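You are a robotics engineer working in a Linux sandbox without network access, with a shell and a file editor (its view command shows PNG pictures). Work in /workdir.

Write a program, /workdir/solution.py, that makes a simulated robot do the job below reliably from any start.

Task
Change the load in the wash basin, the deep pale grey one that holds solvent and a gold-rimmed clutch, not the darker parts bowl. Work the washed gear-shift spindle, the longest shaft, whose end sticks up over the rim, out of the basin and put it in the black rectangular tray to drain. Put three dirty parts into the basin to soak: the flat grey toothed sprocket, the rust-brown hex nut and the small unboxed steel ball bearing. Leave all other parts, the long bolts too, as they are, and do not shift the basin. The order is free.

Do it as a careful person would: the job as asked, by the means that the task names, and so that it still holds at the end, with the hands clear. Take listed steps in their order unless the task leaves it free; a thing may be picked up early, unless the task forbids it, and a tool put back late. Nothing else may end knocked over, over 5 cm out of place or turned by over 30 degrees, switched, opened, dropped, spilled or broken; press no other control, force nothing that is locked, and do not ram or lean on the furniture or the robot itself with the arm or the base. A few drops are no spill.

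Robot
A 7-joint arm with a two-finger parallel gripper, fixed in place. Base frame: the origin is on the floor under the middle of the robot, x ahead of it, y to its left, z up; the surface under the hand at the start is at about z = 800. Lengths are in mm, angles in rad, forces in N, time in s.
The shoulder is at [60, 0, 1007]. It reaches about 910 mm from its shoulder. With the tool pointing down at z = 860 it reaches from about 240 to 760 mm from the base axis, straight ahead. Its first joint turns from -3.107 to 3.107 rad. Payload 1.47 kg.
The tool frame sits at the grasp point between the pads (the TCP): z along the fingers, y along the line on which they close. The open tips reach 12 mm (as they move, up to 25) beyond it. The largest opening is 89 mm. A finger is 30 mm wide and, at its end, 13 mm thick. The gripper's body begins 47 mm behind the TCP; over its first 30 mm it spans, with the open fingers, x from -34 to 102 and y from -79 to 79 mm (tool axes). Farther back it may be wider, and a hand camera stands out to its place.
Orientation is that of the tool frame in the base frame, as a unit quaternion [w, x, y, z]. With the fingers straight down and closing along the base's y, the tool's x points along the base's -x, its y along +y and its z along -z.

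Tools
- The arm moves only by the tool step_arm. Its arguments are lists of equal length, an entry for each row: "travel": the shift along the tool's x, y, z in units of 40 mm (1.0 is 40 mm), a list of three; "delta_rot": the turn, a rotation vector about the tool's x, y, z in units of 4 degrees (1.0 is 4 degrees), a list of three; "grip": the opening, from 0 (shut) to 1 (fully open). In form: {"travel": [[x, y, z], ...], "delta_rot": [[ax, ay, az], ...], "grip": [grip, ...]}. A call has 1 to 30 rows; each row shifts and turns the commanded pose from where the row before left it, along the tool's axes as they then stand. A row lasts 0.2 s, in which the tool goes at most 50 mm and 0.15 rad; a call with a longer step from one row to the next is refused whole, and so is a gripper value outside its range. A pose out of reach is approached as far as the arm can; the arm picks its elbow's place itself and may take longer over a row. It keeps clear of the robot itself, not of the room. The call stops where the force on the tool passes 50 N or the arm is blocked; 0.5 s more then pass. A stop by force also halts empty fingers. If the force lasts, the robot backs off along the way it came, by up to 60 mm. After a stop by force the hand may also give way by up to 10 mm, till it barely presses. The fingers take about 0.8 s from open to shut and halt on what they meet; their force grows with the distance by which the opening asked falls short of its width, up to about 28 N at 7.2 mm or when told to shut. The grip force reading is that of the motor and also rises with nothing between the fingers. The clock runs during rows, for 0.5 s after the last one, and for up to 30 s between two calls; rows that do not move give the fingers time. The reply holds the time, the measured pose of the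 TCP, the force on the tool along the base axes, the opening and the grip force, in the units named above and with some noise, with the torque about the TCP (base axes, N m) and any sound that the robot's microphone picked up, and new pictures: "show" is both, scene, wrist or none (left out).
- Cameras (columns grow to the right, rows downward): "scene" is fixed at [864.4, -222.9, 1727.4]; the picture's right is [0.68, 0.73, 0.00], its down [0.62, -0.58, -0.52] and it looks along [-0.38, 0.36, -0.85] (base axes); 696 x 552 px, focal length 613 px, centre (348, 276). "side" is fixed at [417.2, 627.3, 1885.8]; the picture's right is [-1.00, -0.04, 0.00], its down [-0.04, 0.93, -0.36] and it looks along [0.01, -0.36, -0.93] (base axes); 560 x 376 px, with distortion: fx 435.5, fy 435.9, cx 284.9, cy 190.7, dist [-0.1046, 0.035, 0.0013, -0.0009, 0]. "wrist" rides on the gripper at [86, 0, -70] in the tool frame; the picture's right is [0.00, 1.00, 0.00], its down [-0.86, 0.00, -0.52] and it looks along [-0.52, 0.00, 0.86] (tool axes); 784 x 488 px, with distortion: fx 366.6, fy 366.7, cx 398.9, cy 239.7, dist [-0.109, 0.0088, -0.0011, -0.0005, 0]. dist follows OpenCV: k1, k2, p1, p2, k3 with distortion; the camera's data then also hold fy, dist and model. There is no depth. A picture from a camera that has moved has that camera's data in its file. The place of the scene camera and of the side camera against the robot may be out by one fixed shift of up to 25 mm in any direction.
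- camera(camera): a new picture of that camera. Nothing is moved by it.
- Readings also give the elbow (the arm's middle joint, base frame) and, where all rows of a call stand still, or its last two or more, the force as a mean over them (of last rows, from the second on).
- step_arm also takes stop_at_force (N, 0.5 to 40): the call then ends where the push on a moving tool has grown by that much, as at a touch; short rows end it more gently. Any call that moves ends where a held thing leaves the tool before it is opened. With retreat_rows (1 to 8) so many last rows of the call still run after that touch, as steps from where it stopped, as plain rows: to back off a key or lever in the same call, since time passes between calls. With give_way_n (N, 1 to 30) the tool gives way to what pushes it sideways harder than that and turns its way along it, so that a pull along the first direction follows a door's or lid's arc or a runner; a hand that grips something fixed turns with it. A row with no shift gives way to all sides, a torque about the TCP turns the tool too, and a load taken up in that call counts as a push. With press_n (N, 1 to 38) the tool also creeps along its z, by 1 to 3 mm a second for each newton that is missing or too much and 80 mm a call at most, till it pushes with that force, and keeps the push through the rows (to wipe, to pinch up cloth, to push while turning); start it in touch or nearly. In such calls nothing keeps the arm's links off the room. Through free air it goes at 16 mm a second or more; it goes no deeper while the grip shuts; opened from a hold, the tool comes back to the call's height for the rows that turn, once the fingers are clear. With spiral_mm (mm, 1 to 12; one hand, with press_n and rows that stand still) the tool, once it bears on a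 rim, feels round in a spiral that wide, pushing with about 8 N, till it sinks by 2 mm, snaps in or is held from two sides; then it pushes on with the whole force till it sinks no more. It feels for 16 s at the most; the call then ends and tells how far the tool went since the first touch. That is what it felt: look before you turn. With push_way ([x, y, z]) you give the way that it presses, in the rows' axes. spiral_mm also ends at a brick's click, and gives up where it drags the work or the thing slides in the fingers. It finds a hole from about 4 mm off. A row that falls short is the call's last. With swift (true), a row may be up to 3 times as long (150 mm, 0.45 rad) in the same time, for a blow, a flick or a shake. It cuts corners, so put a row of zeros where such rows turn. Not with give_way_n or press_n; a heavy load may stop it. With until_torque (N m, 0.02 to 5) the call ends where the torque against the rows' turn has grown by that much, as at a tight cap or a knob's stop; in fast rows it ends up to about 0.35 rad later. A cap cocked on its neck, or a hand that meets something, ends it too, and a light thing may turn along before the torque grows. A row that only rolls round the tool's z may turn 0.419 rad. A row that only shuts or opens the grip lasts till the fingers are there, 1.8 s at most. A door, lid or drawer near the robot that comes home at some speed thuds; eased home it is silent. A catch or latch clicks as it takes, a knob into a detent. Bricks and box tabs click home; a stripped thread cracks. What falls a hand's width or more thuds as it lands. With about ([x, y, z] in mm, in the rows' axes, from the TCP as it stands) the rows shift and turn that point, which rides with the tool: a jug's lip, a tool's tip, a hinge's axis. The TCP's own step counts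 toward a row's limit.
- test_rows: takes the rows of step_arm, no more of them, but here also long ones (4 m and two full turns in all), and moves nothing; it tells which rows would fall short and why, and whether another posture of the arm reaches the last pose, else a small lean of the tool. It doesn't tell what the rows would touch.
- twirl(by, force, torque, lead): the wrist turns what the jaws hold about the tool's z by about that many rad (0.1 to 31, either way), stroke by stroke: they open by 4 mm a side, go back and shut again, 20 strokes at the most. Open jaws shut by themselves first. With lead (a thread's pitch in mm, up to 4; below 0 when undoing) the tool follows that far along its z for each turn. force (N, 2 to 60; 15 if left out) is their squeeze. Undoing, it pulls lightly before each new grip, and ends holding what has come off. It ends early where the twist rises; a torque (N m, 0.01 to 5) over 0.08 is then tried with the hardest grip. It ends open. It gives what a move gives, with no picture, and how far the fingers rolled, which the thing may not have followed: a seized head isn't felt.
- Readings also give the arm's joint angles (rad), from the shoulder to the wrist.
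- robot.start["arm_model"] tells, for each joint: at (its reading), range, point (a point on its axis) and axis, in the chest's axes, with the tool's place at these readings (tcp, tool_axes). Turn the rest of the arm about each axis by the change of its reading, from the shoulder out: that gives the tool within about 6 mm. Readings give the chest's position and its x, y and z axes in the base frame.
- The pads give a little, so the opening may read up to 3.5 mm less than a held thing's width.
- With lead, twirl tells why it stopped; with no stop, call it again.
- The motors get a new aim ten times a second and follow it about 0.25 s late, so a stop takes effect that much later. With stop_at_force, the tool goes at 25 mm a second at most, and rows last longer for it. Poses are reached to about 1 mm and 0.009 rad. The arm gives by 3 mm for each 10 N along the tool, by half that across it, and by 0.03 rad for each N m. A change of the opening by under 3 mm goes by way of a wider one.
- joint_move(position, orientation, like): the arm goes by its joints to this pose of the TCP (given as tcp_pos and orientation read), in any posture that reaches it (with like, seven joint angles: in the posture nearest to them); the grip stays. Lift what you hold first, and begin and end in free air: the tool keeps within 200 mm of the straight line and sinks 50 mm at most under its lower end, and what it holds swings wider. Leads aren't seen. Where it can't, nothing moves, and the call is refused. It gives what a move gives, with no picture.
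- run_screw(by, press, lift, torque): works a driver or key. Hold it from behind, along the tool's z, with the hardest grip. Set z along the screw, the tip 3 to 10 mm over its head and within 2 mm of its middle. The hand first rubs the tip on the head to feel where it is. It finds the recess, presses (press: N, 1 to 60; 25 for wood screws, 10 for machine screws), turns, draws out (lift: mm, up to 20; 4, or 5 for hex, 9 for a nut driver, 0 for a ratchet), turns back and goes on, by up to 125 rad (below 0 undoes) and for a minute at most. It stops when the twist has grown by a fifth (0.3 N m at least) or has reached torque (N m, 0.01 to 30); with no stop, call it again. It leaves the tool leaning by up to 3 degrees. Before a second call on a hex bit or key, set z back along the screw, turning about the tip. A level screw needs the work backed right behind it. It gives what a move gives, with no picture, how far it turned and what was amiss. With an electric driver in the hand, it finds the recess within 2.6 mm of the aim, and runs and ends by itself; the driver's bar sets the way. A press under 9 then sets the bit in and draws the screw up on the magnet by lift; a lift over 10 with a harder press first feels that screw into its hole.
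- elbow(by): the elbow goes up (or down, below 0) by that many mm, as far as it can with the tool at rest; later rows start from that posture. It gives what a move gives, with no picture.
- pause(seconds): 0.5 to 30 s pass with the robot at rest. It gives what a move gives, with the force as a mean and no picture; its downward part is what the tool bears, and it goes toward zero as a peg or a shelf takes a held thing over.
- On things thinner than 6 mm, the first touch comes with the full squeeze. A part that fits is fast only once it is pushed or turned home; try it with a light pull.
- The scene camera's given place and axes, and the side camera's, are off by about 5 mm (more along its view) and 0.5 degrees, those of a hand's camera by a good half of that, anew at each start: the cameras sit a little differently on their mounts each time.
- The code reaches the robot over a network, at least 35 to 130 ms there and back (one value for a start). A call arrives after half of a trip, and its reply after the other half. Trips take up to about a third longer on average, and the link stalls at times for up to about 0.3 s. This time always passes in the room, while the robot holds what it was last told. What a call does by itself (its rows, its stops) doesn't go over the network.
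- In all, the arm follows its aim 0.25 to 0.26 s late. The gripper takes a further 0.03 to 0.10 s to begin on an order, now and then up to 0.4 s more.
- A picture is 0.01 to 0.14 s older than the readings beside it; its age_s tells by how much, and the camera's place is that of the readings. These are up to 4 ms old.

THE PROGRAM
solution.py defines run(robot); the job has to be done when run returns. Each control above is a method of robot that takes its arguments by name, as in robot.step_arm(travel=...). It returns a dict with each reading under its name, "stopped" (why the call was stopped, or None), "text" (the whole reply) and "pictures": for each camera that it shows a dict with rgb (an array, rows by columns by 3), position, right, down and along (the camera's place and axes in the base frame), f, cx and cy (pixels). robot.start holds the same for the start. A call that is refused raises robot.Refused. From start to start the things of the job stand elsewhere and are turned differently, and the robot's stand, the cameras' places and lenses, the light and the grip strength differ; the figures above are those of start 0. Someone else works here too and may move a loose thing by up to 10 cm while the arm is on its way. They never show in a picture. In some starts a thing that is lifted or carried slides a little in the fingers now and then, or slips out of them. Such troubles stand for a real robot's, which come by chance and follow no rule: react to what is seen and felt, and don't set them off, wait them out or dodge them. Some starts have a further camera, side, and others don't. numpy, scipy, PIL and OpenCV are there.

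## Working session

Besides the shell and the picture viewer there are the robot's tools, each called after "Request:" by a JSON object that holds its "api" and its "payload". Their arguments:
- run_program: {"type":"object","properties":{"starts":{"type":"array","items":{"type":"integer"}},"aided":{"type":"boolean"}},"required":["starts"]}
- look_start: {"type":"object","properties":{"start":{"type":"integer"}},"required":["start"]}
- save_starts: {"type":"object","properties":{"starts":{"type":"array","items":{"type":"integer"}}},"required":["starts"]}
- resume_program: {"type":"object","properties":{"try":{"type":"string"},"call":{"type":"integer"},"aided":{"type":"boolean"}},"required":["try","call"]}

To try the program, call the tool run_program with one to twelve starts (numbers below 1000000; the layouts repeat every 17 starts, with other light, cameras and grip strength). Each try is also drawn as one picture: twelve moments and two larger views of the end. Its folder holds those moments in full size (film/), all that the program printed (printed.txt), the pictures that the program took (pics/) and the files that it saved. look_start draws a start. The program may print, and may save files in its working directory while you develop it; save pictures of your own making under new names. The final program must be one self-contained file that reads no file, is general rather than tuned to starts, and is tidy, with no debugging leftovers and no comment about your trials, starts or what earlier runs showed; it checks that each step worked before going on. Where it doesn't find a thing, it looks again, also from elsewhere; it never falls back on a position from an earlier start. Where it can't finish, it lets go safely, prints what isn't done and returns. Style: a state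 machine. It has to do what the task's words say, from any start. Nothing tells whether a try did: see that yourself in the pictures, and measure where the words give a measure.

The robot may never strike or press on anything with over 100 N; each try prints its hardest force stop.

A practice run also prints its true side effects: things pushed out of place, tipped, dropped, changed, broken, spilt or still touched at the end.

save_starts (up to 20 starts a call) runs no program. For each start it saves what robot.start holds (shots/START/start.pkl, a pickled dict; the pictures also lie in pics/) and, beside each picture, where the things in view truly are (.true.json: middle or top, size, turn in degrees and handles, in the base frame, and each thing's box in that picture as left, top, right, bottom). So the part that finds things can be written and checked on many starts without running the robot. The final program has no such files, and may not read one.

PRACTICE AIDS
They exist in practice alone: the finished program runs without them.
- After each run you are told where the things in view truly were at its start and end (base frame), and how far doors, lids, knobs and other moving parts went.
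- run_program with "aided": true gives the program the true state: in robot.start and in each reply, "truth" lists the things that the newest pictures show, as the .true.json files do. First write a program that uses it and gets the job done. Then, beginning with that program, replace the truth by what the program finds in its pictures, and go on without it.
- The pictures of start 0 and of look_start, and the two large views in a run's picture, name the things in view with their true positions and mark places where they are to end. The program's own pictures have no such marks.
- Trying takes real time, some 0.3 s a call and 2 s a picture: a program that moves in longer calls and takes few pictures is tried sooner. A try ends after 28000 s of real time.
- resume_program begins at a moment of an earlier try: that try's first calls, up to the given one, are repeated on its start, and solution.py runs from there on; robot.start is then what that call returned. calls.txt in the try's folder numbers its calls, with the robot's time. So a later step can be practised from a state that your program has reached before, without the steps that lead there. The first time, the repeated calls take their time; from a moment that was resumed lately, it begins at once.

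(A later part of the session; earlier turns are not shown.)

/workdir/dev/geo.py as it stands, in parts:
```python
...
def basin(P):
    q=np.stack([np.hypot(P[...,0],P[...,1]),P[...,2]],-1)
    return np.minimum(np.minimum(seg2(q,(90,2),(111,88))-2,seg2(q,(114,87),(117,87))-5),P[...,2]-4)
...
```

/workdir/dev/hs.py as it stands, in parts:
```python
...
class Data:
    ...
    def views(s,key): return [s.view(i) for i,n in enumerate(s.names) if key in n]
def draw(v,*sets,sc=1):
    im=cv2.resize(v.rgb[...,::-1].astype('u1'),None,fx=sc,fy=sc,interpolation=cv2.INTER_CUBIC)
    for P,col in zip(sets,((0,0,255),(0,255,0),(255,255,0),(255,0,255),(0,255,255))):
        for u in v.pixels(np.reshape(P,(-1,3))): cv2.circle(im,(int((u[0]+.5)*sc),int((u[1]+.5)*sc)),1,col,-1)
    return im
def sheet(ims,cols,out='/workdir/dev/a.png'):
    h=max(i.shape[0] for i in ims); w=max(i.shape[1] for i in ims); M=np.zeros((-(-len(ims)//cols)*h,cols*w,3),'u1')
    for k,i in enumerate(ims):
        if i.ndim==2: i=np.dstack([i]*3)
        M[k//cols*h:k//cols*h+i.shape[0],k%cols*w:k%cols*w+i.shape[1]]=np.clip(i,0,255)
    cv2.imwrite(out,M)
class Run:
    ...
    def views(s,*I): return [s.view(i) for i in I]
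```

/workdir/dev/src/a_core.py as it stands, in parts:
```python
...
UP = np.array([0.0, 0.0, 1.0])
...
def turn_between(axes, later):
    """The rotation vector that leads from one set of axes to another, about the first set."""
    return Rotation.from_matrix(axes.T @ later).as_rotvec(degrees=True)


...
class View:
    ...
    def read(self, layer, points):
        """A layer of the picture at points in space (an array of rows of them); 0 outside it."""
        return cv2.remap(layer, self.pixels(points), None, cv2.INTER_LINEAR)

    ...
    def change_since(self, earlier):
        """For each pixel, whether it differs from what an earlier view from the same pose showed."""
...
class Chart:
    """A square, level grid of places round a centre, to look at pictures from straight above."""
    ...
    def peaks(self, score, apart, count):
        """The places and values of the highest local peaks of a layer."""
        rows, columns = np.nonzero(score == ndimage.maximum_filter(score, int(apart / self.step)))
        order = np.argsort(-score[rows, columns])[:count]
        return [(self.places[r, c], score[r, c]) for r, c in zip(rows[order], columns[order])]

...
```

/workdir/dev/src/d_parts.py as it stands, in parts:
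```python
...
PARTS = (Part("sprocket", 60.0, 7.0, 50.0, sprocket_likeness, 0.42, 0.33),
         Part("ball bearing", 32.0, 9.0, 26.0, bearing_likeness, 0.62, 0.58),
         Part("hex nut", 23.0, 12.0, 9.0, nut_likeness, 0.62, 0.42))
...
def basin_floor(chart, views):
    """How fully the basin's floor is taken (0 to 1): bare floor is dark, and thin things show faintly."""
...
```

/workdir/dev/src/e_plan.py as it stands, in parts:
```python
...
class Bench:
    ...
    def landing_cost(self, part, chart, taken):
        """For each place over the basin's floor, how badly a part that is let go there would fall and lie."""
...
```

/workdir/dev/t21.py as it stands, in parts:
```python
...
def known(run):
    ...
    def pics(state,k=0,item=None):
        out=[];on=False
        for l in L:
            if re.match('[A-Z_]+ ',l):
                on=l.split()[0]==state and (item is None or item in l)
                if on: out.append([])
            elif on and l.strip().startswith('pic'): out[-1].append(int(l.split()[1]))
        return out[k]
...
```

```bash
cd /workdir/dev; cat src/g_job.py; cat f1.py tail.py build.sh
```

```text
# ---------------------------------------------------------------- the job

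SPINDLE = "spindle"
ATTEMPTS = 7
NOTHING = np.zeros((0, 3))
BASIN_EYES = np.array([(-45, 85, 300), (-60, -10, 310), (-10, -90, 300)])
TRAY_EYES = np.array([(-60, 70, 360), (60, 0, 360), (-60, -70, 360)])
PART_EYES = np.array([(70, 50, 230), (70, -50, 230)])


class State(Enum):
    SURVEY = auto()
    FIND_TRAY = auto()
    FIND_BASIN = auto()
    CHOOSE = auto()
    FIND_SPINDLE = auto()
    GRASP_SPINDLE = auto()
    LIFT_SPINDLE = auto()
    LAY_SPINDLE = auto()
    CHECK_SPINDLE = auto()
    SEARCH_SPINDLE = auto()
    FIND_PART = auto()
    GRASP_PART = auto()
    DRAG_PART = auto()
    CARRY_PART = auto()
    RELEASE_PART = auto()
    CHECK_PART = auto()
    SEARCH_PART = auto()
    RECOVER = auto()
    GIVE_UP = auto()
    FINISH = auto()
    END = auto()


class Job:
    """The state machine. Each state is the method of its name, which returns the next state."""

    def __init__(self, robot):
        self.arm = Arm(robot)
        self.bench = Bench(np.add(robot.start["chest position"], robot.start["arm_model"]["point"][1]))
        self.waiting, self.done = [SPINDLE, *PARTS], []
        self.visits, self.surveys = Counter(), 0
        self.overviews, self.leads = [], []
        self.basins = self.trays = self.basin_views = self.tray_views = None
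        self.near = self.spindle = self.top = self.things = None
        self.failed_grips, self.unmoved = [], False
        self.load = self.way_in = self.way_on = self.berth = None

    def run(self):
        state = State.SURVEY
        while state is not State.END:
            self.visits[state] += 1
            if self.visits[state] > ATTEMPTS:
                state = State.GIVE_UP
            try:
                state = getattr(self, state.name.lower())()
            except Slipped:
                state = self.after_slip()
            except (Hindered, self.arm.robot.Refused):
                state = State.END if state is State.FINISH else State.RECOVER
        for item in (SPINDLE, *PARTS):
            if item not in self.done:
                print("Not done: the spindle is not in the tray." if item is SPINDLE
                      else f"Not done: the {item.name} is not in the basin.")

    @property
    def item(self):
        return self.waiting[0]

    def next_item(self, done):
        item = self.waiting.pop(0)
        if done:
            self.done.append(item)
        self.visits.clear()
        self.failed_grips, self.leads, self.near = [], [], None

    # ------------------------------------------------------------ shared moves

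    def go(self, pose, load=NOTHING, pace=35.0, guard=None):
        """Up, across and down to a pose; with a guard (N), a touch on the way down is a hindrance."""
        arm = self.arm
        up, *across = self.bench.crossing(arm.aim, pose, np.vstack([hand_shape(arm.opening), load]))
        if abs(arm.joints[2]) > 0.6:
            arm.follow([up], pace)
            self.settle_upright(up)
        arm.follow([up, *across] + ([] if guard else [pose]), pace)
        if guard and arm.follow([pose], 5, guard):
            raise Hindered

    def settle_upright(self, pose):
        self.arm.settle(pose, [self.bench.outward(pose[0]), 0, 0, -self.bench.twist(*pose)])

    def go_to_look(self, pose):
        self.arm.asked_opening = FULL_OPENING
        self.go(pose)
        self.settle_upright(pose)

    def look_from(self, pose):
        self.go_to_look(pose)
        return self.arm.look()

    def look_round(self, target, eyes, state, side=0.0):
        """Poses round a target, turned to a side, each with its view; they move on with each visit to a state."""
        side += (0, 25, -25)[(self.visits[state] - 1) % 3]
        poses = [self.bench.vantage(target, *eye) for eye in eyes @ turned(side * UP).T]
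        return [(pose, self.look_from(pose)) for pose in poses]

    def look_again(self, seen):
        return [(pose, self.look_from(pose)) for pose, _ in seen]

    def changes_near(self, place):
        """The survey's nearest views taken anew, showing only what has changed."""
        nearest = sorted(self.overviews, key=lambda seen: np.linalg.norm((seen[1].eye - place)[:2]))
        return [self.look_from(pose).where_changed(earlier) for pose, earlier in nearest[:4]]

    def measure_tray(self):
        """Takes the tray's views anew and fits it to them, since it rocks with its load."""
        self.tray_views = self.look_again(self.tray_views)
        tray, score = self.bench.tray.refit(views_of(self.tray_views))
        if score > 0.3:
            self.bench.tray = tray

    def hover(self, pose, opening):
        """Brings the fingers in line with a grasp, and gives the view from there."""
        place, axes = pose
        self.way_in = [(place - 70 * axes[:, 2], axes), pose]
        self.arm.asked_opening = opening
        self.go(self.way_in[0], guard=5)
        self.arm.settle(self.way_in[0])
        return self.arm.look()

    def back_off(self, opening):
        """Lets go, and draws the fingers back and up."""
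        self.arm.open(opening)
        self.arm.shift(20 * UP - 40 * self.arm.aim[1][:, 2], 10)

    def put_back(self):
        """Sets what is held down where it was picked up."""
        arm = self.arm
        if np.linalg.norm((arm.aim[0] - self.way_in[-1][0])[:2]) > 60:
            self.go(self.way_in[0], self.load, 20)
        arm.follow([pose for pose in self.way_in[:-1] if pose[0][2] < arm.aim[0][2]] + self.way_in[-1:], 4, guard=4)
        self.back_off(min(arm.opening + 12, FULL_OPENING))

    # ------------------------------------------------------------ getting to know the bench

    def survey(self):
        """Looks over the whole bench, from other places each time."""
        bench, turn = self.bench, (0, 14, -14)[self.surveys % 3]
        self.surveys += 1
        poses = [bench.vantage(bench.shoulder * [1, 1, 0] + radius * heading(compass + turn) + BENCH * UP, ahead, 0, above)
                 for radius, ahead, above, compasses in ((380, 20, 430, (-40, 0, 40)), (750, -65, 480, (28, 0, -28)))
                 for compass in compasses]
        if not self.overviews:
            self.arm.roll_back()
        shots = []
        for pose in poses:
            self.go_to_look(pose)
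            shots.append(self.arm.shot())
        self.arm.camera_offset = camera_offset(shots)
        views = [wrist_view(*shot, FULL_OPENING, self.arm.camera_offset) for shot in shots]
        self.overviews = list(zip(poses, views))
        self.basins, self.trays = basin_candidates(views)[:3], tray_candidates(views)
        return State.FIND_TRAY

    def find_tray(self):
        for guess in self.trays:
            self.tray_views = self.look_round(guess.origin, TRAY_EYES, State.FIND_TRAY)
            tray, score = guess.refit(views_of(self.tray_views), 4)
            if score > 0.3:
                self.bench.tray = tray
                return State.FIND_BASIN
        return State.SURVEY

    def find_basin(self):
        for guess in self.basins:
            self.basin_views = self.look_round(guess.origin, BASIN_EYES, State.FIND_BASIN)
            basin, score = guess.refit(views_of(self.basin_views))
            clutch = find_clutch(views_of(self.basin_views), basin) if score > 0.2 else None
            if clutch:
                self.bench.basin, self.bench.clutch, self.basins = basin, clutch, [basin]
                return State.CHOOSE
        return State.SURVEY

    def choose(self):
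        """Takes up the first thing that is still to do."""
        if not self.waiting:
            return State.FINISH
        if self.bench.clutch is None:
            return State.SURVEY
        if self.item is SPINDLE:
            return State.FIND_SPINDLE
        self.leads = part_leads(self.item, views_of(self.overviews + self.tray_views), self.bench.basin)
        return State.FIND_PART

    # ------------------------------------------------------------ the spindle

    def find_spindle(self):
        bench = self.bench
        if self.near is None:
            self.near, views = bench.basin.origin, views_of(self.basin_views)
        else:
            self.near = self.near * [1, 1, 0] + BENCH * UP
            views = views_of(self.look_round(self.near, BASIN_EYES, State.FIND_SPINDLE))
            if bench.basin.radius_of(self.near) < Basin.RIM:
                bench.clutch = find_clutch(views, bench.basin) or bench.clutch
        spindle = find_spindle([view.without(*bench.tray.walls()) for view in views], self.near, 130)
        if spindle is None:
            return State.SEARCH_SPINDLE
        if bench.tray.holds(spindle.bones()):
            self.next_item(done=True)
            return State.FIND_BASIN
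        chart = bench.chart(spindle.point(Spindle.COLLAR), 120)
        self.spindle, self.things = spindle, Clutter(chart, clutter(chart, views) & (spindle.gap(chart.places) > 8))
        return State.GRASP_SPINDLE

    def grasp_spindle(self):
        arm, bench, spindle = self.arm, self.bench, self.spindle
        place, axes, room = bench.spindle_grasp(spindle, 30, self.things)
        if room < 1:
            return State.FIND_SPINDLE
        held = Spindle((spindle.origin - place) @ axes, axes.T @ spindle.axes)
        self.load = held.bones()
        self.way_on, _ = bench.way_up(place, axes, 17, self.load, Spindle.RADIUS + 1)
        chart = bench.chart(bench.tray.origin, 200)
        self.berth = bench.tray_berth(held, 34, Clutter(chart, clutter(chart, views_of(self.tray_views))))
        if not spindle.shown_by(self.hover((place, axes), 30)):
            return State.FIND_SPINDLE
        if arm.follow(self.way_in[1:], 4, guard=4):
            arm.shift(-1.5 * axes[:, 2], 2)
        if np.linalg.norm(arm.pose[0] - place) < 6:
            arm.shut()
            if 9 < arm.opening < 21:
                self.way_in = self.way_on[::-1] + [arm.aim]
                return State.LIFT_SPINDLE
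            arm.open(30)
        arm.follow(self.way_in[:1], 10)
        return State.FIND_SPINDLE

    def lift_spindle(self):
        """Works the spindle out between the clutch and the wall, giving way to what it meets."""
        arm, way = self.arm, self.way_on
        for _ in range(4):
            if not arm.follow(way, 4, guard=6):
                return State.LAY_SPINDLE
            height = arm.aim[0][2]
            aside = 3 * unit(np.multiply(arm.reading["wrist_force"], [1, 1, 0]))
            arm.shift(aside - 2 * UP, 2)
            way = [(place + aside, axes) for place, axes in way if place[2] > height] or way[-1:]
        self.put_back()
        return State.FIND_SPINDLE

    def lay_spindle(self):
        arm, (place, axes) = self.arm, self.berth
        sagging = self.load @ turned([0, -25 * np.sign(self.load[0, 0]), 0]).T
        arm.follow(self.bench.crossing(arm.aim, self.berth, np.vstack([self.load, sagging])), 20)
        arm.settle(arm.aim)
        if not self.bench.tray.shown_by(arm.look()):
            self.put_back()
            return State.SURVEY
        if not arm.follow([(place + 12 * UP, axes)], 5, guard=6):
            arm.follow([(place - 25 * UP, axes)], 2.5, guard=2)
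        self.near = place
        self.back_off(34)
        return State.CHECK_SPINDLE

    def check_spindle(self):
        tray = self.bench.tray
        changes = [self.look_from(pose).where_changed(earlier) for pose, earlier in self.tray_views]
        spindle = find_spindle(changes, tray.origin, 220)
        if spindle is None:
            return State.FIND_SPINDLE
        if not tray.holds(spindle.bones()):
            self.near = spindle.point(Spindle.LENGTH / 2)
            return State.FIND_SPINDLE
        self.next_item(done=True)
        return State.FIND_BASIN

    def search_spindle(self):
        """Looks for the spindle wherever the bench has changed, and else in the basin."""
        spindle = find_spindle(self.changes_near(self.near), self.near, 350)
        self.near = self.bench.basin.origin if spindle is None else spindle.point(Spindle.LENGTH / 2)
        return State.FIND_SPINDLE

    # ------------------------------------------------------------ the dirty parts

    def find_part(self):
        """Looks closely at each place where the part may lie, from the side away from the basin if that is near."""
        part, bench = self.item, self.bench
        while self.leads:
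            lead = self.leads.pop(0)
            if bench.support(lead) > BENCH:
                self.measure_tray()
            near = lead * [1, 1, 0] + (bench.support(lead) + part.thickness) * UP
            shaded = bench.basin.radius_of(near) < 190
            side = bearing_of(near - bench.basin.origin) - bench.outward(near) if shaded else 0.0
            views = views_of(self.look_round(near, PART_EYES, State.FIND_PART, side))
            score, top = locate_part(part, views, near, 35 if self.near is None else 110)
            moved = np.inf if self.near is None else np.linalg.norm(top - self.near)
            if score > (part.plausible if moved < 250 else part.convincing) and not bench.basin.encloses(top):
                self.top = self.near = top
                self.leads, self.unmoved = [top], moved < 3
                if moved > 15:
                    self.failed_grips = []
                if np.linalg.norm((top - near)[:2]) > 35:
                    return State.FIND_PART
                chart = bench.chart(top, 75)
                beside = np.linalg.norm((chart.places - top)[..., :2], axis=-1) > part.width / 2 + 5
                self.things = Clutter(chart, clutter(chart, views) & beside)
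                return State.GRASP_PART if len(self.failed_grips) < 3 else State.DRAG_PART
        return State.SEARCH_PART

    def grasp_part(self):
        arm, bench, part, top = self.arm, self.bench, self.item, self.top
        foot = top * [1, 1, 0] + max(bench.support(top), top[2] - part.thickness - 8) * UP
        opening, place, axes, room = bench.part_grasp(part, foot, self.things, self.failed_grips)
        if room < 1:
            return State.DRAG_PART
        self.failed_grips.append(axes[:, 1])
        give = (tip_reach(opening) - tip_reach(part.width)) * axes[:, 2]
        self.load = (foot + part.thickness * UP + part.shape() - place - give) @ axes
        floor = Chart(bench.basin.origin + 10 * UP, 100, 1.0)
        self.way_on = bench.soaking_path(part, self.load, floor, basin_floor(floor, views_of(self.basin_views)))
        score, seen = sightings(part, self.hover((place, axes), opening), top, 25, 0.5)[0]
        if not self.unmoved and (score < 0.6 * part.plausible or np.linalg.norm(seen - top) > 4):
            self.failed_grips.pop()
            return State.FIND_PART
        if not arm.follow([(place - 7 * axes[:, 2], axes)], 5, guard=3):
            arm.follow([(place + 6 * axes[:, 2], axes)], 1.5, guard=2.5)
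        if arm.pose[0][2] - place[2] + foot[2] < top[2] - 3:
            arm.shift(give, 5)
            arm.shut()
            if part.narrowest < arm.opening < part.width + 3:
                self.way_in[-1], self.failed_grips = arm.aim, []
                return State.CARRY_PART
            arm.open(opening)
        arm.follow(self.way_in[:1], 15)
        return State.FIND_PART

    def drag_part(self):
        """Draws a part that the fingers cannot get round into the open, under their tips."""
        arm = self.arm
        place, axes, shift, room = self.bench.part_drag(self.item, self.top, self.things)
        if room < 1:
            return State.GIVE_UP
        self.hover((place, axes), 0.0)
        arm.follow([(place - 8 * axes[:, 2], axes)], 5, guard=3)
        if arm.follow([(place + 8 * axes[:, 2], axes)], 1.5, guard=2.5) and abs(arm.pose[0][2] - place[2]) < 8:
            arm.wipe(shift, 4)
        arm.shift(-60 * axes[:, 2], 15)
        self.failed_grips = []
        return State.FIND_PART

    def carry_part(self):
        arm, bench = self.arm, self.bench
        arm.follow(bench.way_off(np.vstack([hand_shape(arm.opening), self.load]), *arm.aim), 25)
        self.go(self.way_on[0], self.load, 25)
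        arm.settle(self.way_on[0])
        if bench.basin.shown_by(arm.look()):
            return State.RELEASE_PART
        self.put_back()
        return State.SURVEY

    def release_part(self):
        arm, way = self.arm, self.way_on
        if arm.follow(way[1:], 5, guard=3):
            arm.shift(3 * UP, 3)
        self.near, self.leads = arm.aim[0], []
        arm.open(self.item.width + RELEASE_PLAY)
        arm.follow([pose for pose in way[:0:-1] if pose[0][2] > self.near[2] + 2] + way[:1], 10)
        return State.CHECK_PART

    def check_part(self):
        """Whether something of the part's size is new on the basin's floor."""
        basin, earlier = self.bench.basin, self.basin_views
        self.basin_views = self.look_again(earlier)
        place, area = newcomer(basin, views_of(self.basin_views), views_of(earlier))
        if area > 0.2 * self.item.width ** 2:
            if basin.encloses(place) and place[2] < BENCH + 45:
                self.next_item(done=True)
                return State.CHOOSE
            self.leads.insert(0, place)
        return State.FIND_PART

    def search_part(self):
        """Looks for the part wherever the bench has changed, or else surveys it anew."""
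        if self.near is None or self.visits[State.SEARCH_PART] % 3 == 0:
            return State.SURVEY
        self.leads = part_leads(self.item, self.changes_near(self.near), self.bench.basin)
        return State.FIND_PART

    # ------------------------------------------------------------ setbacks and the end

    def after_slip(self):
        self.near = self.arm.pose[0]
        if self.item is SPINDLE:
            return State.SEARCH_SPINDLE
        self.leads = [self.near + np.clip(self.top - self.near, -40, 40)]
        return State.CHECK_PART if self.bench.basin.radius_of(self.near) < 200 else State.FIND_PART

    def recover(self):
        """Gets the hand free and empty after a hindered move."""
        if self.arm.holding:
            self.put_back()
        else:
            self.arm.shift(-20 * self.arm.aim[1][:, 2], 5, guard=10)
        return State.FIND_PART if self.leads else State.CHOOSE

    def give_up(self):
        """Sets down whatever is held and goes on to the next thing."""
        if self.bench.clutch is None:
            return State.FINISH
        self.next_item(done=False)
        if self.arm.holding:
            with contextlib.suppress(Hindered, Slipped):
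                self.arm.shift((BENCH - self.arm.aim[0][2]) * UP, 4, guard=3)
            self.back_off(min(self.arm.opening + 12, FULL_OPENING))
        return State.CHOOSE

    def finish(self):
        self.go_to_look(self.bench.vantage(self.bench.shoulder * [1, 1, 0] + [400, 0, BENCH], 0, 0, 430))
        return State.END


def views_of(seen):
    return [view for _, view in seen]


def run(robot):
    Job(robot).run()
import zlib
_done = set()
def FAULT(s, k):
    key = zlib.crc32(str(s.start['tcp_pos'] + s.start['joint angles'] + s.start['wrist_force']).encode())
    rnd = np.random.default_rng([key, len(_done), 1])
    state, item = _NOW
    n = len(k['grip'])
    if item in _done or k['grip'][0] > 0 or n < 5: return None
    early = rnd.uniform() < 0.4
    if state == 'LAY_SPINDLE' and n > 11:
        _done.add(item); return int(n * rnd.uniform(0.25, 0.7))
    if state == 'CARRY_PART' and (early or n > 11):
        _done.add(item); return max(1, int(n * rnd.uniform(0.05, 0.75))) if n > 11 else n - 3


# ======================================================= DEV ONLY
import pickle, time, traceback
np.set_printoptions(precision=2, suppress=True, linewidth=220)
_NOW = ['', '']
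def log(*a):
    with open('log.txt', 'a') as f: print(*a, file=f)
_truth = {}
def _wrap(name):
    f = globals()[name]
    def g(*a, **k):
        t0 = time.process_time(); r = f(*a, **k)
        extra = getattr(g, 'score', '')
        log(f'    {name}', [round(time.process_time() - t0, 1)], str(r).replace('\n', '')[:330], extra); return r
    globals()[name] = g
for _n in ('camera_offset', 'find_spindle', 'locate_part', 'part_leads', 'find_clutch', 'newcomer'): _wrap(_n)
def _wrapm(cls, name, show):
    f = getattr(cls, name)
    def g(self, *a, **k):
        t0 = time.process_time(); r = f(self, *a, **k); log(f'    {name}', [round(time.process_time() - t0, 1)], *show(self, r)); return r
    setattr(cls, name, g)
_step = Arm.step
def _s(self, poses, **k):
    try: _step(self, poses, **k)
    finally:
        if 'stop_at_force' in k or len(poses) < 3: log('          err', self.pose[0] - self.aim[0], turn_between(self.aim[1], self.pose[1]))
Arm.step = _s
_wrapm(Basin, 'refit', lambda s, r: (s.origin, r[0].origin, round(r[1], 2)))
_wrapm(Tray, 'refit', lambda s, r: (s.origin, r[0].origin, r[0].axes[:, 2], round(r[1], 2)))
_wrapm(Bench, 'spindle_grasp', lambda s, r: (r[0], r[1][:, 2], r[2]))
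_wrapm(Bench, 'tray_berth', lambda s, r: (r[0], r[1][:, 2]))
for _c in (Basin, Tray, Spindle): _wrapm(_c, 'shown_by', lambda s, r: (type(s).__name__, r))
_wrapm(Bench, 'part_grasp', lambda s, r: (r[0], r[1], r[2][:, 2], r[2][:, 0], round(r[3], 1)))
_wrapm(Bench, 'part_drag', lambda s, r: (r[0], r[1][:, 2], r[2], round(r[3], 1)))
_wrapm(Bench, 'way_off', lambda s, r: (r[-1][0] - r[0][0],))
_wrapm(Bench, 'soaking_path', lambda s, r: (repr(r[-1][0] + 24 * r[-1][1][:, 2] - s.basin.origin), r[-1][1][:, 2], len(r)))
for _t in State:
    if _t is not State.END:
        def _mk(f, n):
            def g(self):
                _NOW[:] = [n, getattr(self.waiting[0], 'name', 'spindle') if self.waiting else '']
                log(n, self.arm.reading['t'], getattr(self.waiting[0], 'name', 'spindle') if self.waiting else ''); return f(self)
            return g
        setattr(Job, _t.name.lower(), _mk(getattr(Job, _t.name.lower()), _t.name))
class _Robot:
    def __init__(s, r): s.r = r; s.start = r.start; s.Refused = r.Refused; s.last = r.start; s.n = 0; s.calls = 0
    def rep(s, w, l):
        s.last = l; s.calls += 1
        x = [q for q in l['text'].split('\n') if not q.startswith(('t:', 'tcp', 'orie', 'wrist', 'ft_', 'open', 'finger', 'joint', 'elbow', 'chest', 'stop', 'truth'))]
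        log('      .', s.calls, w, l['t'], l['tcp_pos'], 'F', l['wrist_force'], 'op', l['opening'], 'j3', l['joint angles'][2], (l['stopped'] or '')[:70], *x); return l
    def step_arm(s, **k):
        cut = FAULT(s, k) if 'FAULT' in globals() else None
        if cut is not None:
            z = [[0, 0, 0]]
            n = min(cut + 3, len(k['grip'])); cut = n - 3
            s.r.step_arm(travel=k['travel'][:n], delta_rot=k['delta_rot'][:n], grip=[0] * cut + [min(1, (s.last['opening'] + 8) / 89)] * 3)
            l = dict(s.r.step_arm(travel=z, delta_rot=z, grip=[0])); l['stopped'] = 'INJECTED the held thing left the tool'; s.calls += 1
            return s.rep('fault', l)
        return s.rep(f"step{len(k['grip'])}" + (f"g{k['stop_at_force']}" if 'stop_at_force' in k else ''), s.r.step_arm(**k))
    def joint_move(s, **k):
        try: l = s.rep('jm', s.r.joint_move(**k)); log('          err', np.subtract(l['tcp_pos'], k['position']), l['joint angles']); return l
        except s.Refused as e: log('REFUSED', e); raise
    def camera(s, **k):
        r = s.r.camera(**k); s.calls += 1
        pickle.dump((r, s.last), open(f'{s.n:03d}_wrist.pkl', 'wb')); log('      pic', s.n); s.n += 1
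        for t in r.get('truth', []):
            if t['name'] in ('gear-shift spindle', 'drain tray', 'front sprocket', 'wash basin', 'rusty nut', 'worn ball bearing') and np.abs(np.subtract(_truth.get(t['name'], 0), t['centre'])).max() > 1.5:
                _truth[t['name']] = t['centre']; log('        TRUE', t['name'], t['centre'], t['yaw'], t['tilt'])
        return r
def run(robot):
    try: Job(_Robot(robot)).run()
    except Exception: log(traceback.format_exc()); print(traceback.format_exc())
#!/bin/bash
cd /workdir/dev
cat src/[a-g]_*.py > /workdir/solution.py
[ "$1" = final ] || cat tail.py $1 >> /workdir/solution.py
python -m pyflakes /workdir/solution.py 2>/dev/null; python -c "import ast;ast.parse(open('/workdir/solution.py').read())"; wc -l /workdir/solution.py
```

```bash
cd /workdir/dev; cat lg.sh; grep -n -E "^[A-Z]|newcomer|TRUE|locate_part|part_grasp|part_drag|INJ|left the" ../runs/012_start4/log.txt | cut -c1-230 | sed -n 1,90p
```

```text
#!/bin/bash
# lg.sh run from to : condensed log between two regexes
awk "/$2/{p=1} /$3/{if(p)exit} p" /workdir/runs/$1/log.txt | grep -v "err \[" | grep -v " jm " | grep -v "op 8[89]" | grep -v soaking_path | grep -v way_off | grep -v "shown_by.*True" | sed -e 's/np.float32//; s/array//g; s/  */ /g; s/stopped in row/STOP/; s/the force on the tool changed by as much.*/guard/; s/mean force.*//; s/j3 [-0-9.]*//' | awk '/^ pic/{printf "%s",$0; next} {print}' | cut -c1-${4:-170}
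1:SURVEY 0.0 spindle
7:        TRUE gear-shift spindle [842.0, 255.0, 847.0] 50.0 114
8:        TRUE drain tray [492.0, 400.0, 833.0] 180.0 4
9:        TRUE front sprocket [451.0, 353.0, 812.0] -178.0 4
10:        TRUE wash basin [804.0, 255.0, 846.0] 90.0 0
11:        TRUE rusty nut [445.0, 269.0, 814.0] -178.0 4
12:        TRUE worn ball bearing [319.0, 193.0, 804.0] 78.0 0
34:FIND_TRAY 31.6 spindle
48:FIND_BASIN 50.5 spindle
63:CHOOSE 61.9 spindle
64:FIND_SPINDLE 61.9 spindle
66:GRASP_SPINDLE 61.9 spindle
80:LIFT_SPINDLE 92.8 spindle
83:LAY_SPINDLE 99.0 spindle
84:      . 46 fault 102.7 [739.2, 368.4, 1021.7] F [0.3, 1.0, 0.6] op 0.0 j3 0.182 INJECTED the held thing left the tool mean force: [0.23, -0.05, 0.05]
85:SEARCH_SPINDLE 102.7 spindle
90:        TRUE gear-shift spindle [779.0, 301.0, 871.0] 68.0 125
104:FIND_SPINDLE 121.9 spindle
119:GRASP_SPINDLE 140.7 spindle
133:LIFT_SPINDLE 175.1 spindle
136:LAY_SPINDLE 180.3 spindle
141:        TRUE gear-shift spindle [520.0, 428.0, 948.0] 114.0 138
150:CHECK_SPINDLE 195.3 spindle
155:        TRUE gear-shift spindle [522.0, 430.0, 819.0] 114.0 174
165:FIND_BASIN 206.3 sprocket
180:CHOOSE 220.9 sprocket
182:FIND_PART 220.9 sprocket
204:    locate_part [2.0] (np.float32(0.67279786), array([450.77, 353.64, 814.96])) 
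205:GRASP_PART 251.1 sprocket
206:    part_grasp [0.6] 71.0 [445.98 355.5  824.41] [ 0.07  0.   -1.  ] [ 0.88 -0.47  0.06] 31.1
222:CARRY_PART 276.4 sprocket
225:      . 125 fault 281.9 [553.2, 353.7, 938.5] F [0.8, 0.2, 0.0] op 0.0 j3 0.054 INJECTED the held thing left the tool mean force: [-0.2, -0.14, 0.02]
226:FIND_PART 281.9 sprocket
231:        TRUE gear-shift spindle [523.0, 431.0, 817.0] 114.0 170
232:        TRUE front sprocket [495.0, 353.0, 823.0] -148.0 9
233:        TRUE rusty nut [445.0, 270.0, 821.0] -178.0 2
251:    locate_part [9.3] (np.float32(0.7131816), array([494.33, 352.97, 826.36])) 
252:GRASP_PART 299.9 sprocket
253:    part_grasp [0.6] 71.0 [489.91 353.7  829.53] [ 0.02 -0.04 -1.  ] [ 1.   -0.02  0.02] 37.9
269:CARRY_PART 331.5 sprocket
272:      . 150 step18 334.5 [498.1, 352.6, 934.5] F [0.2, -0.1, -0.1] op 0.0 j3 -0.052 stopped in row 3: the held thing left the tool; the commanded pose is 
273:FIND_PART 334.5 sprocket
278:        TRUE front sprocket [489.0, 349.0, 823.0] -148.0 13
296:    locate_part [8.7] (np.float32(0.50703), array([487.51, 349.56, 825.  ])) 
297:GRASP_PART 351.8 sprocket
298:    part_grasp [0.6] 71.0 [479.31 348.91 829.11] [ 0.02 -0.03 -1.  ] [0.99 0.16 0.01] 42.2
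314:CARRY_PART 383.4 sprocket
321:        TRUE front sprocket [702.0, 326.0, 933.0] -97.0 15
323:RELEASE_PART 389.4 sprocket
329:CHECK_PART 394.4 sprocket
334:        TRUE front sprocket [650.0, 376.0, 803.0] -126.0 180
343:    newcomer [1.6] (array([791.97, 217.78, 810.  ]), np.float32(2736.9875)) 
344:CHOOSE 403.8 ball bearing
346:FIND_PART 403.8 ball bearing
355:    locate_part [3.4] (np.float32(0.8374796), array([318.6 , 193.36, 807.5 ])) 
356:GRASP_PART 423.9 ball bearing
357:    part_grasp [0.6] 43.0 [314.6  193.58 823.56] [ 0.  0. -1.] [ 1.   -0.06  0.  ] 23.2
373:CARRY_PART 451.2 ball bearing
375:      . 205 fault 454.3 [313.9, 193.3, 937.7] F [0.1, 0.1, -0.3] op 0.1 j3 0.239 INJECTED the held thing left the tool mean force: [0.0, -0.15, 0.29]
376:FIND_PART 454.3 ball bearing
385:    locate_part [9.3] (np.float32(0.84144175), array([318.27, 194.2 , 808.  ])) 
386:GRASP_PART 461.7 ball bearing
387:    part_grasp [0.7] 43.0 [314.59 195.77 823.56] [ 0.  0. -1.] [ 0.92 -0.39  0.  ] 9.9
403:CARRY_PART 496.2 ball bearing
410:        TRUE worn ball bearing [773.0, 193.0, 924.0] 164.0 9
412:RELEASE_PART 503.8 ball bearing
418:CHECK_PART 513.1 ball bearing
423:        TRUE worn ball bearing [778.0, 193.0, 808.0] 166.0 0
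432:    newcomer [1.6] (array([788.86, 199.8 , 810.  ]), np.float32(3462.2527)) 
433:CHOOSE 522.5 hex nut
435:FIND_PART 522.5 hex nut
457:    locate_part [2.3] (np.float32(0.6952338), array([443.82, 268.99, 821.08])) 
458:GRASP_PART 549.7 hex nut
459:    part_grasp [0.4] 34.0 [438.76 276.39 837.24] [ 0.02 -0.03 -1.  ] [ 0.57 -0.82  0.04] 9.3
475:CARRY_PART 575.4 hex nut
477:      . 260 fault 578.4 [438.5, 276.4, 937.0] F [0.1, 0.2, -0.1] op 0.0 j3 0.087 INJECTED the held thing left the tool mean force: [0.26, 0.29, -0.09]
478:FIND_PART 578.4 hex nut
483:        TRUE rusty nut [435.0, 261.0, 821.0] -179.0 2
501:    locate_part [7.2] (np.float32(0.86932975), array([434.83, 261.39, 823.88])) 
502:GRASP_PART 597.1 hex nut
503:    part_grasp [0.4] 34.0 [433.83 270.2  837.64] [ 0.01 -0.03 -1.  ] [-0.08  1.   -0.04] 13.2
519:CARRY_PART 628.0 hex nut
526:        TRUE rusty nut [734.0, 197.0, 928.0] 136.0 8
528:RELEASE_PART 634.6 hex nut
534:CHECK_PART 644.0 hex nut
539:        TRUE rusty nut [742.0, 210.0, 810.0] 131.0 0
548:    newcomer [1.7] (array([763.61, 213.6 , 820.  ]), np.float32(2216.072)) 
549:CHOOSE 653.8 
550:FINISH 653.8 
```

```bash
cd /workdir/dev; sed -n 314,343p ../runs/012_start4/log.txt | cut -c1-260; cat hs.py | head -60; cat t26.py
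```

```text
CARRY_PART 383.4 sprocket
    way_off [0.0] [ 0.    0.   95.56]
      . 174 step6 385.2 [478.9, 348.6, 933.7] F [-0.3, -0.7, -1.3] op 59.8 j3 0.04 
      . 175 step14 388.6 [697.6, 317.1, 944.5] F [0.3, 0.7, -0.8] op 59.6 j3 0.112 
      . 176 jm 389.4 [696.9, 319.0, 945.4] F [-0.5, 0.3, -0.8] op 59.6 j3 0.112 
          err [-0.09  0.64  0.45] [0.45, 0.939, 0.112, 0.726, -0.183, 1.398, -0.59]
      pic 46
        TRUE front sprocket [702.0, 326.0, 933.0] -97.0 15
    shown_by [0.1] Basin True
RELEASE_PART 389.4 sprocket
      . 178 step8g3 391.8 [696.6, 318.6, 914.5] F [0.0, 0.0, -1.1] op 59.6 j3 0.101 
          err [-0.34 -0.01 -0.21] [-0.03  0.12 -0.3 ]
      . 179 step1 392.8 [696.7, 318.5, 914.7] F [0.6, -0.9, 0.4] op 65.5 j3 0.101  mean force: [0.26, -0.03, -0.56]
          err [-0.24 -0.11 -0.01] [-0.03  0.12 -0.3 ]
      . 180 step5 394.4 [697.4, 318.6, 945.2] F [-0.1, 0.7, 0.2] op 65.5 j3 0.11 
CHECK_PART 394.4 sprocket
      . 181 step10 397.5 [698.5, 309.8, 995.1] F [-0.6, 0.4, 0.4] op 88.6 j3 -0.016 
      . 182 jm 398.4 [698.5, 310.0, 995.0] F [-0.2, 0.0, -0.3] op 88.6 j3 -0.016 
          err [ 0.09  0.44 -0.36] [0.478, 0.454, -0.016, 1.569, -0.115, 0.579, 0.211]
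      pic 47
        TRUE front sprocket [650.0, 376.0, 803.0] -126.0 180
      . 184 step6 400.3 [719.7, 215.5, 1004.5] F [0.3, -0.3, -0.4] op 88.6 j3 0.028 
      . 185 jm 401.1 [719.6, 215.9, 1004.4] F [0.2, 0.5, 0.0] op 88.6 j3 0.028 
          err [ 0.27 -0.39  0.5 ] [0.29, 0.37, 0.028, 1.696, 0.003, 0.482, -0.023]
      pic 48
      . 187 step6 403.0 [777.3, 150.9, 1000.6] F [-0.6, 0.4, -0.2] op 88.6 j3 0.035 
      . 188 jm 403.8 [777.1, 151.1, 1000.8] F [0.5, -0.7, -1.0] op 88.6 j3 0.035 
          err [-0.14 -0.51  0.51] [0.169, 0.607, 0.035, 1.258, 0.052, 0.843, -0.164]
      pic 49
    newcomer [1.6] (array([791.97, 217.78, 810.  ]), np.float32(2736.9875)) 
import sys,glob,pickle,time,os
log=print
for f in sorted(glob.glob('/workdir/dev/src/[a-g]_*.py')): exec(compile(open(f).read(),f,'exec'))
from an1 import pose,spose
np.set_printoptions(precision=2,suppress=True,linewidth=200)
RUNS=[f'005_start{s}' for s in (1,3,4,9,11,12,13,15)]
class Data:
    def __init__(s,run):
        s.run=run; s.F=sorted(glob.glob(f'/workdir/runs/{run}/*wrist.pkl')); s.raw=[pickle.load(open(f,'rb')) for f in s.F]
        s.names=[os.path.basename(f)[:-10] for f in s.F]
        s.off=camera_offset([(r['pictures']['wrist'],*pose(l)) for r,l in s.raw[:4]])
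    def view(s,i):
        r,l=s.raw[i]; v=wrist_view(r['pictures']['wrist'],*pose(l),l['opening'],s.off); v.T={t['name']:t for t in r['truth']}; v.name=s.names[i]; return v
    def views(s,key): return [s.view(i) for i,n in enumerate(s.names) if key in n]
def draw(v,*sets,sc=1):
    im=cv2.resize(v.rgb[...,::-1].astype('u1'),None,fx=sc,fy=sc,interpolation=cv2.INTER_CUBIC)
    for P,col in zip(sets,((0,0,255),(0,255,0),(255,255,0),(255,0,255),(0,255,255))):
        for u in v.pixels(np.reshape(P,(-1,3))): cv2.circle(im,(int((u[0]+.5)*sc),int((u[1]+.5)*sc)),1,col,-1)
    return im
def sheet(ims,cols,out='/workdir/dev/a.png'):
    h=max(i.shape[0] for i in ims); w=max(i.shape[1] for i in ims); M=np.zeros((-(-len(ims)//cols)*h,cols*w,3),'u1')
    for k,i in enumerate(ims):
        if i.ndim==2: i=np.dstack([i]*3)
        M[k//cols*h:k//cols*h+i.shape[0],k%cols*w:k%cols*w+i.shape[1]]=np.clip(i,0,255)
    cv2.imwrite(out,M)
class Run:
    def __init__(s,run):
        s.run=run; s.F=sorted(glob.glob(f'/workdir/runs/{run}/[0-9][0-9][0-9]_wrist.pkl')); s.raw=[pickle.load(open(f,'rb')) for f in s.F]
        s.off=camera_offset([(r['pictures']['wrist'],*pose(l)) for r,l in s.raw[:6]])
    def view(s,i):
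        r,l=s.raw[i]; v=wrist_view(r['pictures']['wrist'],*pose(l),l['opening'],s.off); v.T={t['name']:t for t in r.get('truth',[])}; v.pose=pose(l); return v
    def views(s,*I): return [s.view(i) for i in I]
from t21 import *
for run in ('009_start9','009_start8','009_start5','009_start2','008_start11','010_start1','010_start7','010_start16','011_start4','011_start12','011_start13'):
    R=known(run); n=sum(l.startswith('CHECK_PART') for l in R.L); seq=[R.pics('FIND_BASIN',1)]+[R.pics('CHECK_PART',k) for k in range(n if run[:3]!='011' else 1)]
    out=[]
    for a,b in zip(seq,seq[1:]):
        p,area=newcomer(R.b.basin,R.views(*b),R.views(*a)); out.append(f'{(p-R.b.basin.origin).round()} {area:.0f}')
    print(run,*out)
```

```bash
cd /workdir/dev; grep -h soaking_path ../runs/012_start*/log.txt | cut -c1-200; cat t21.py; python - <<'E'
from t21 import *
R=known('012_start4')
ims=[draw(v) for v in R.views(*R.pics('FIND_BASIN',1))]+[draw(v) for v in R.views(47,48,49)]
sheet([cv2.resize(i,None,fx=.66,fy=.66) for i in ims],3)
E
```

```text
    soaking_path [9.0] array([-98.58,  68.96,  91.38]) [ 0.09 -0.04 -0.99] 5
    soaking_path [7.7] array([-96.35,  63.74,  98.86]) [ 0.1  -0.02 -0.99] 6
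    soaking_path [7.9] array([-98.53,  68.77,  91.15]) [ 0.1  -0.03 -0.99] 5
    soaking_path [10.1] array([-34.63, -63.  ,  31.82]) [ 0.03  0.05 -1.  ] 8
    soaking_path [9.8] array([-31.24, -60.47,  26.66]) [ 0.06 -0.02 -1.  ] 8
    soaking_path [10.1] array([ 24.46, -63.71,  22.19]) [ 0.28 -0.13 -0.95] 9
    soaking_path [8.7] array([-99.46,  66.94,  91.33]) [ 0.12  0.   -0.99] 5
    soaking_path [8.9] array([-94.68,  70.32,  91.68]) [ 0.13 -0.01 -0.99] 5
    soaking_path [8.3] array([-94.73,  70.31,  91.68]) [ 0.13 -0.01 -0.99] 5
    soaking_path [7.4] array([-91.28,  72.24,  91.39]) [ 0.07 -0.05 -1.  ] 5
    soaking_path [8.8] array([-29.61, -58.94,  28.28]) [ 0.04 -0.01 -1.  ] 9
    soaking_path [10.9] array([-23.84, -63.21,  23.14]) [ 0.06 -0.08 -0.99] 9
    soaking_path [9.1] array([-35.69, -62.38,  31.27]) [ 0.01  0.02 -1.  ] 8
    soaking_path [8.9] array([  2.1 , -48.79,  27.77]) [ 0.17 -0.07 -0.98] 9
    soaking_path [11.1] array([  1.37, -48.91,  29.13]) [ 0.17 -0.08 -0.98] 9
    soaking_path [8.5] array([-102.83,   64.86,   91.04]) [ 0.09  0.03 -1.  ] 5
    soaking_path [8.8] array([-99.55,  66.76,  91.36]) [ 0.09 -0.05 -0.99] 5
    soaking_path [9.0] array([-106.11,   65.95,   91.13]) [ 0.07 -0.06 -1.  ] 5
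    soaking_path [8.8] array([-103.13,   62.4 ,   92.11]) [ 0.09  0.   -1.  ] 5
    soaking_path [8.2] array([-99.64,  67.08,  91.36]) [ 0.05 -0.03 -1.  ] 5
    soaking_path [8.6] array([-33.54, -55.33,  30.86]) [ 0.03  0.11 -0.99] 8
    soaking_path [8.5] array([-30.08, -66.37,  35.2 ]) [ 0.06  0.01 -1.  ] 8
    soaking_path [9.1] array([-30.08, -66.37,  35.2 ]) [ 0.06  0.01 -1.  ] 8
    soaking_path [9.9] array([52.85, 14.5 , 30.97]) [ 0.35  0.39 -0.85] 9
    soaking_path [11.4] array([53.82, 14.94, 30.45]) [ 0.35  0.4  -0.85] 9
    soaking_path [8.8] array([-101.26,   65.28,   90.45]) [ 0.12 -0.02 -0.99] 5
    soaking_path [8.9] array([-99.55,  64.54,  90.82]) [ 0.15 -0.05 -0.99] 5
    soaking_path [9.6] array([-102.67,   61.33,   90.97]) [ 0.13 -0.06 -0.99] 5
    soaking_path [10.4] array([-27.43, -66.96,  37.74]) [ 0.1   0.04 -0.99] 8
    soaking_path [11.2] array([-27.43, -66.96,  37.74]) [ 0.1   0.04 -0.99] 8
    soaking_path [8.0] array([-73.06, -31.18,  58.67]) [ 0.07  0.01 -1.  ] 7
    soaking_path [9.3] array([-57.15, -43.61,  38.73]) [-0.    0.12 -0.99] 8
from hs import *
import re
def known(run):
    L=open(f'/workdir/runs/{run}/log.txt').read().split('\n'); R=Run(run); b=Bench(np.array([60,0,1007.]))
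    R.b=b; R.L=L
    def pics(state,k=0,item=None):
        out=[];on=False
        for l in L:
            if re.match('[A-Z_]+ ',l):
                on=l.split()[0]==state and (item is None or item in l)
                if on: out.append([])
            elif on and l.strip().startswith('pic'): out[-1].append(int(l.split()[1]))
        return out[k]
    R.pics=pics
    b.tray=tray_candidates(R.views(*range(6)))[0].refit(R.views(*pics('FIND_TRAY')),4)[0]
    V=R.views(*pics('FIND_BASIN')); b.basin=basin_candidates(R.views(*range(6)))[0].refit(V)[0]; b.clutch=find_clutch(V,b.basin)
    return R
if __name__=='__main__':
  ims=[]
  for run,item,p,k in (('008_start2','bearing',2,0),('008_start9','bearing',2,0),('008_start11','bearing',2,0),('008_start12','bearing',2,0)):
    R=known(run); b=R.b; V=R.views(*R.pics('FIND_PART',k,item)[-2:]); part=PARTS[p]
    c=np.array(V[0].T[['front sprocket','rusty nut','worn ball bearing'][p]]['centre']); _,top=locate_part(part,V,c+part.thickness/2*UP,35)
    chart=b.chart(top,120); m=clutter(chart,V)&(np.linalg.norm((chart.places-top)[...,:2],axis=-1)>part.width/2+4); th=Clutter(chart,m)
    foot=top*[1,1,0]+b.support(top)*UP; t=time.time(); op,pl,ax=b.part_grasp(part,foot,th,[])
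    print(run,item,top,op,pl,ax[:,2],'tw %.0f'%b.twist(pl,ax),'room %.1f'%b.gap(placed(hand_shape(op),pl,ax)).min(),b.way_off(part,pl+15*UP,ax,th.bulky()),round(time.time()-t,1))
    im=V[0].read(V[0].rgb,chart.places)[...,::-1].copy(); m=th.bulky().taken; im[m]=im[m]*.5+[0,0,127]
    H=placed(hand_shape(op),pl,ax); 
    for q in H[H[:,2]<foot[2]+15]: cv2.circle(im,tuple((q-chart.places[0,0])[:2].round().astype(int)),1,(0,255,0),-1)
    ims.append(cv2.resize(im[::-1],None,fx=1.4,fy=1.4))
  sheet(ims,4)
```

View /workdir/dev/a.png

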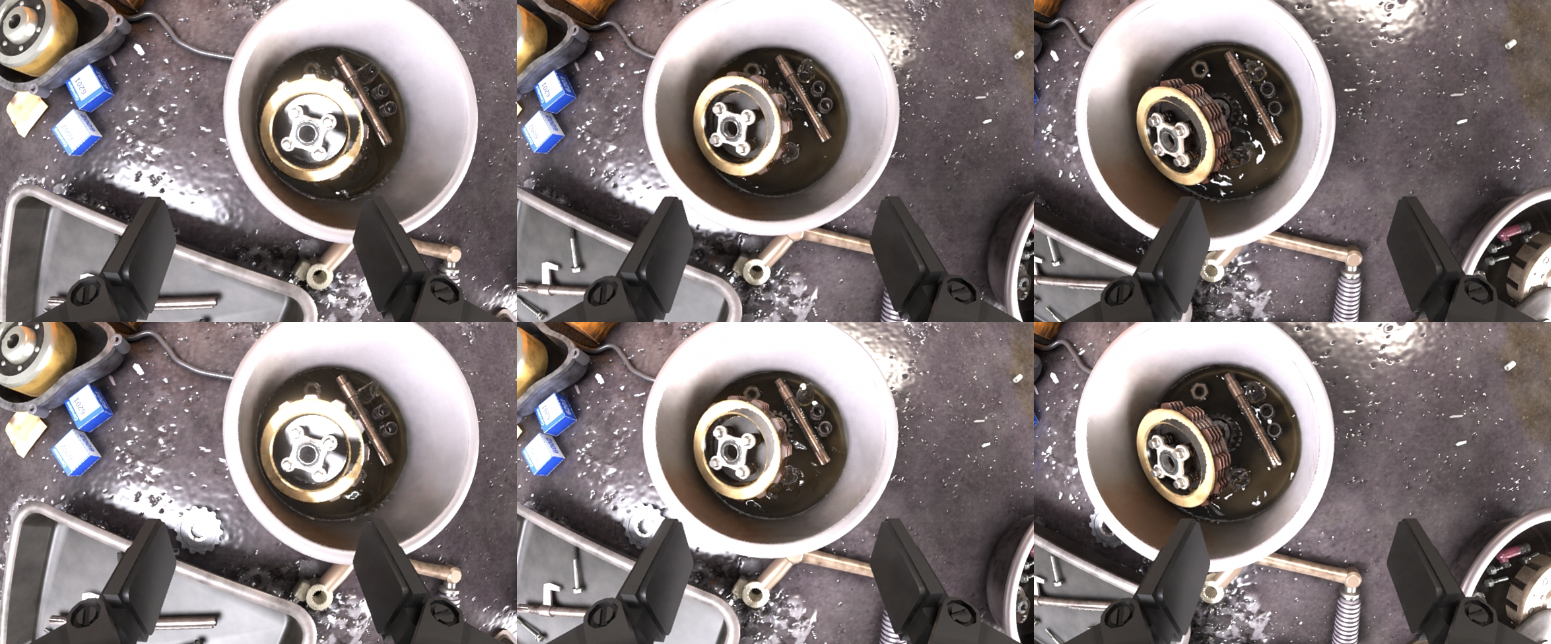

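```bash
cd /workdir/dev; python - <<'E'
from t21 import *
R=known('012_start4')
A=R.views(*R.pics('FIND_BASIN',1)); B=R.views(47,48,49)
ims=[]
for a,b in zip(A,B):
    im=draw(b); m=b.change_since(a); im[m]=(0,0,255); ims.append(im[20:330,150:720])
    print(a.eye-b.eye, turn_between(a.axes.T,b.axes.T))
floor=Chart(R.b.basin.origin+10*UP,100,1.0)
taken=basin_floor(floor,A)
L=R.b.landing_cost(PARTS[0],floor,taken)
ims.append(cv2.resize(taken[::-1]*255,None,fx=1.5,fy=1.5)); ims.append(cv2.resize(L[::-1]*5,None,fx=1.5,fy=1.5)); ims.append(cv2.resize(A[1].read(A[1].rgb,floor.places)[::-1,:,::-1],None,fx=1.5,fy=1.5))
print([(p-R.b.basin.origin,v) for p,v in floor.peaks(-L,25,5)])
sheet(ims,3)
E
```

```text
[-0.59  0.11  1.17] [-0.48 -0.04 -0.09]
[ 0.19  0.4  -1.19] [ 0.26  0.07 -0.12]
[-0.3  1.1 -0.5] [-0.07 -0.03  0.06]
[(array([-100.,   67.,   10.]), np.float64(-12.351633573122928)), (array([-100.,   -2.,   10.]), np.float64(-14.926934973606093)), (array([-100.,   19.,   10.]), np.float64(-15.190115946113234)), (array([-55., -56.,  10.]), np.float64(-17.424475042157567)), (array([-40., -59.,  10.]), np.float64(-17.55060804215485))]
```

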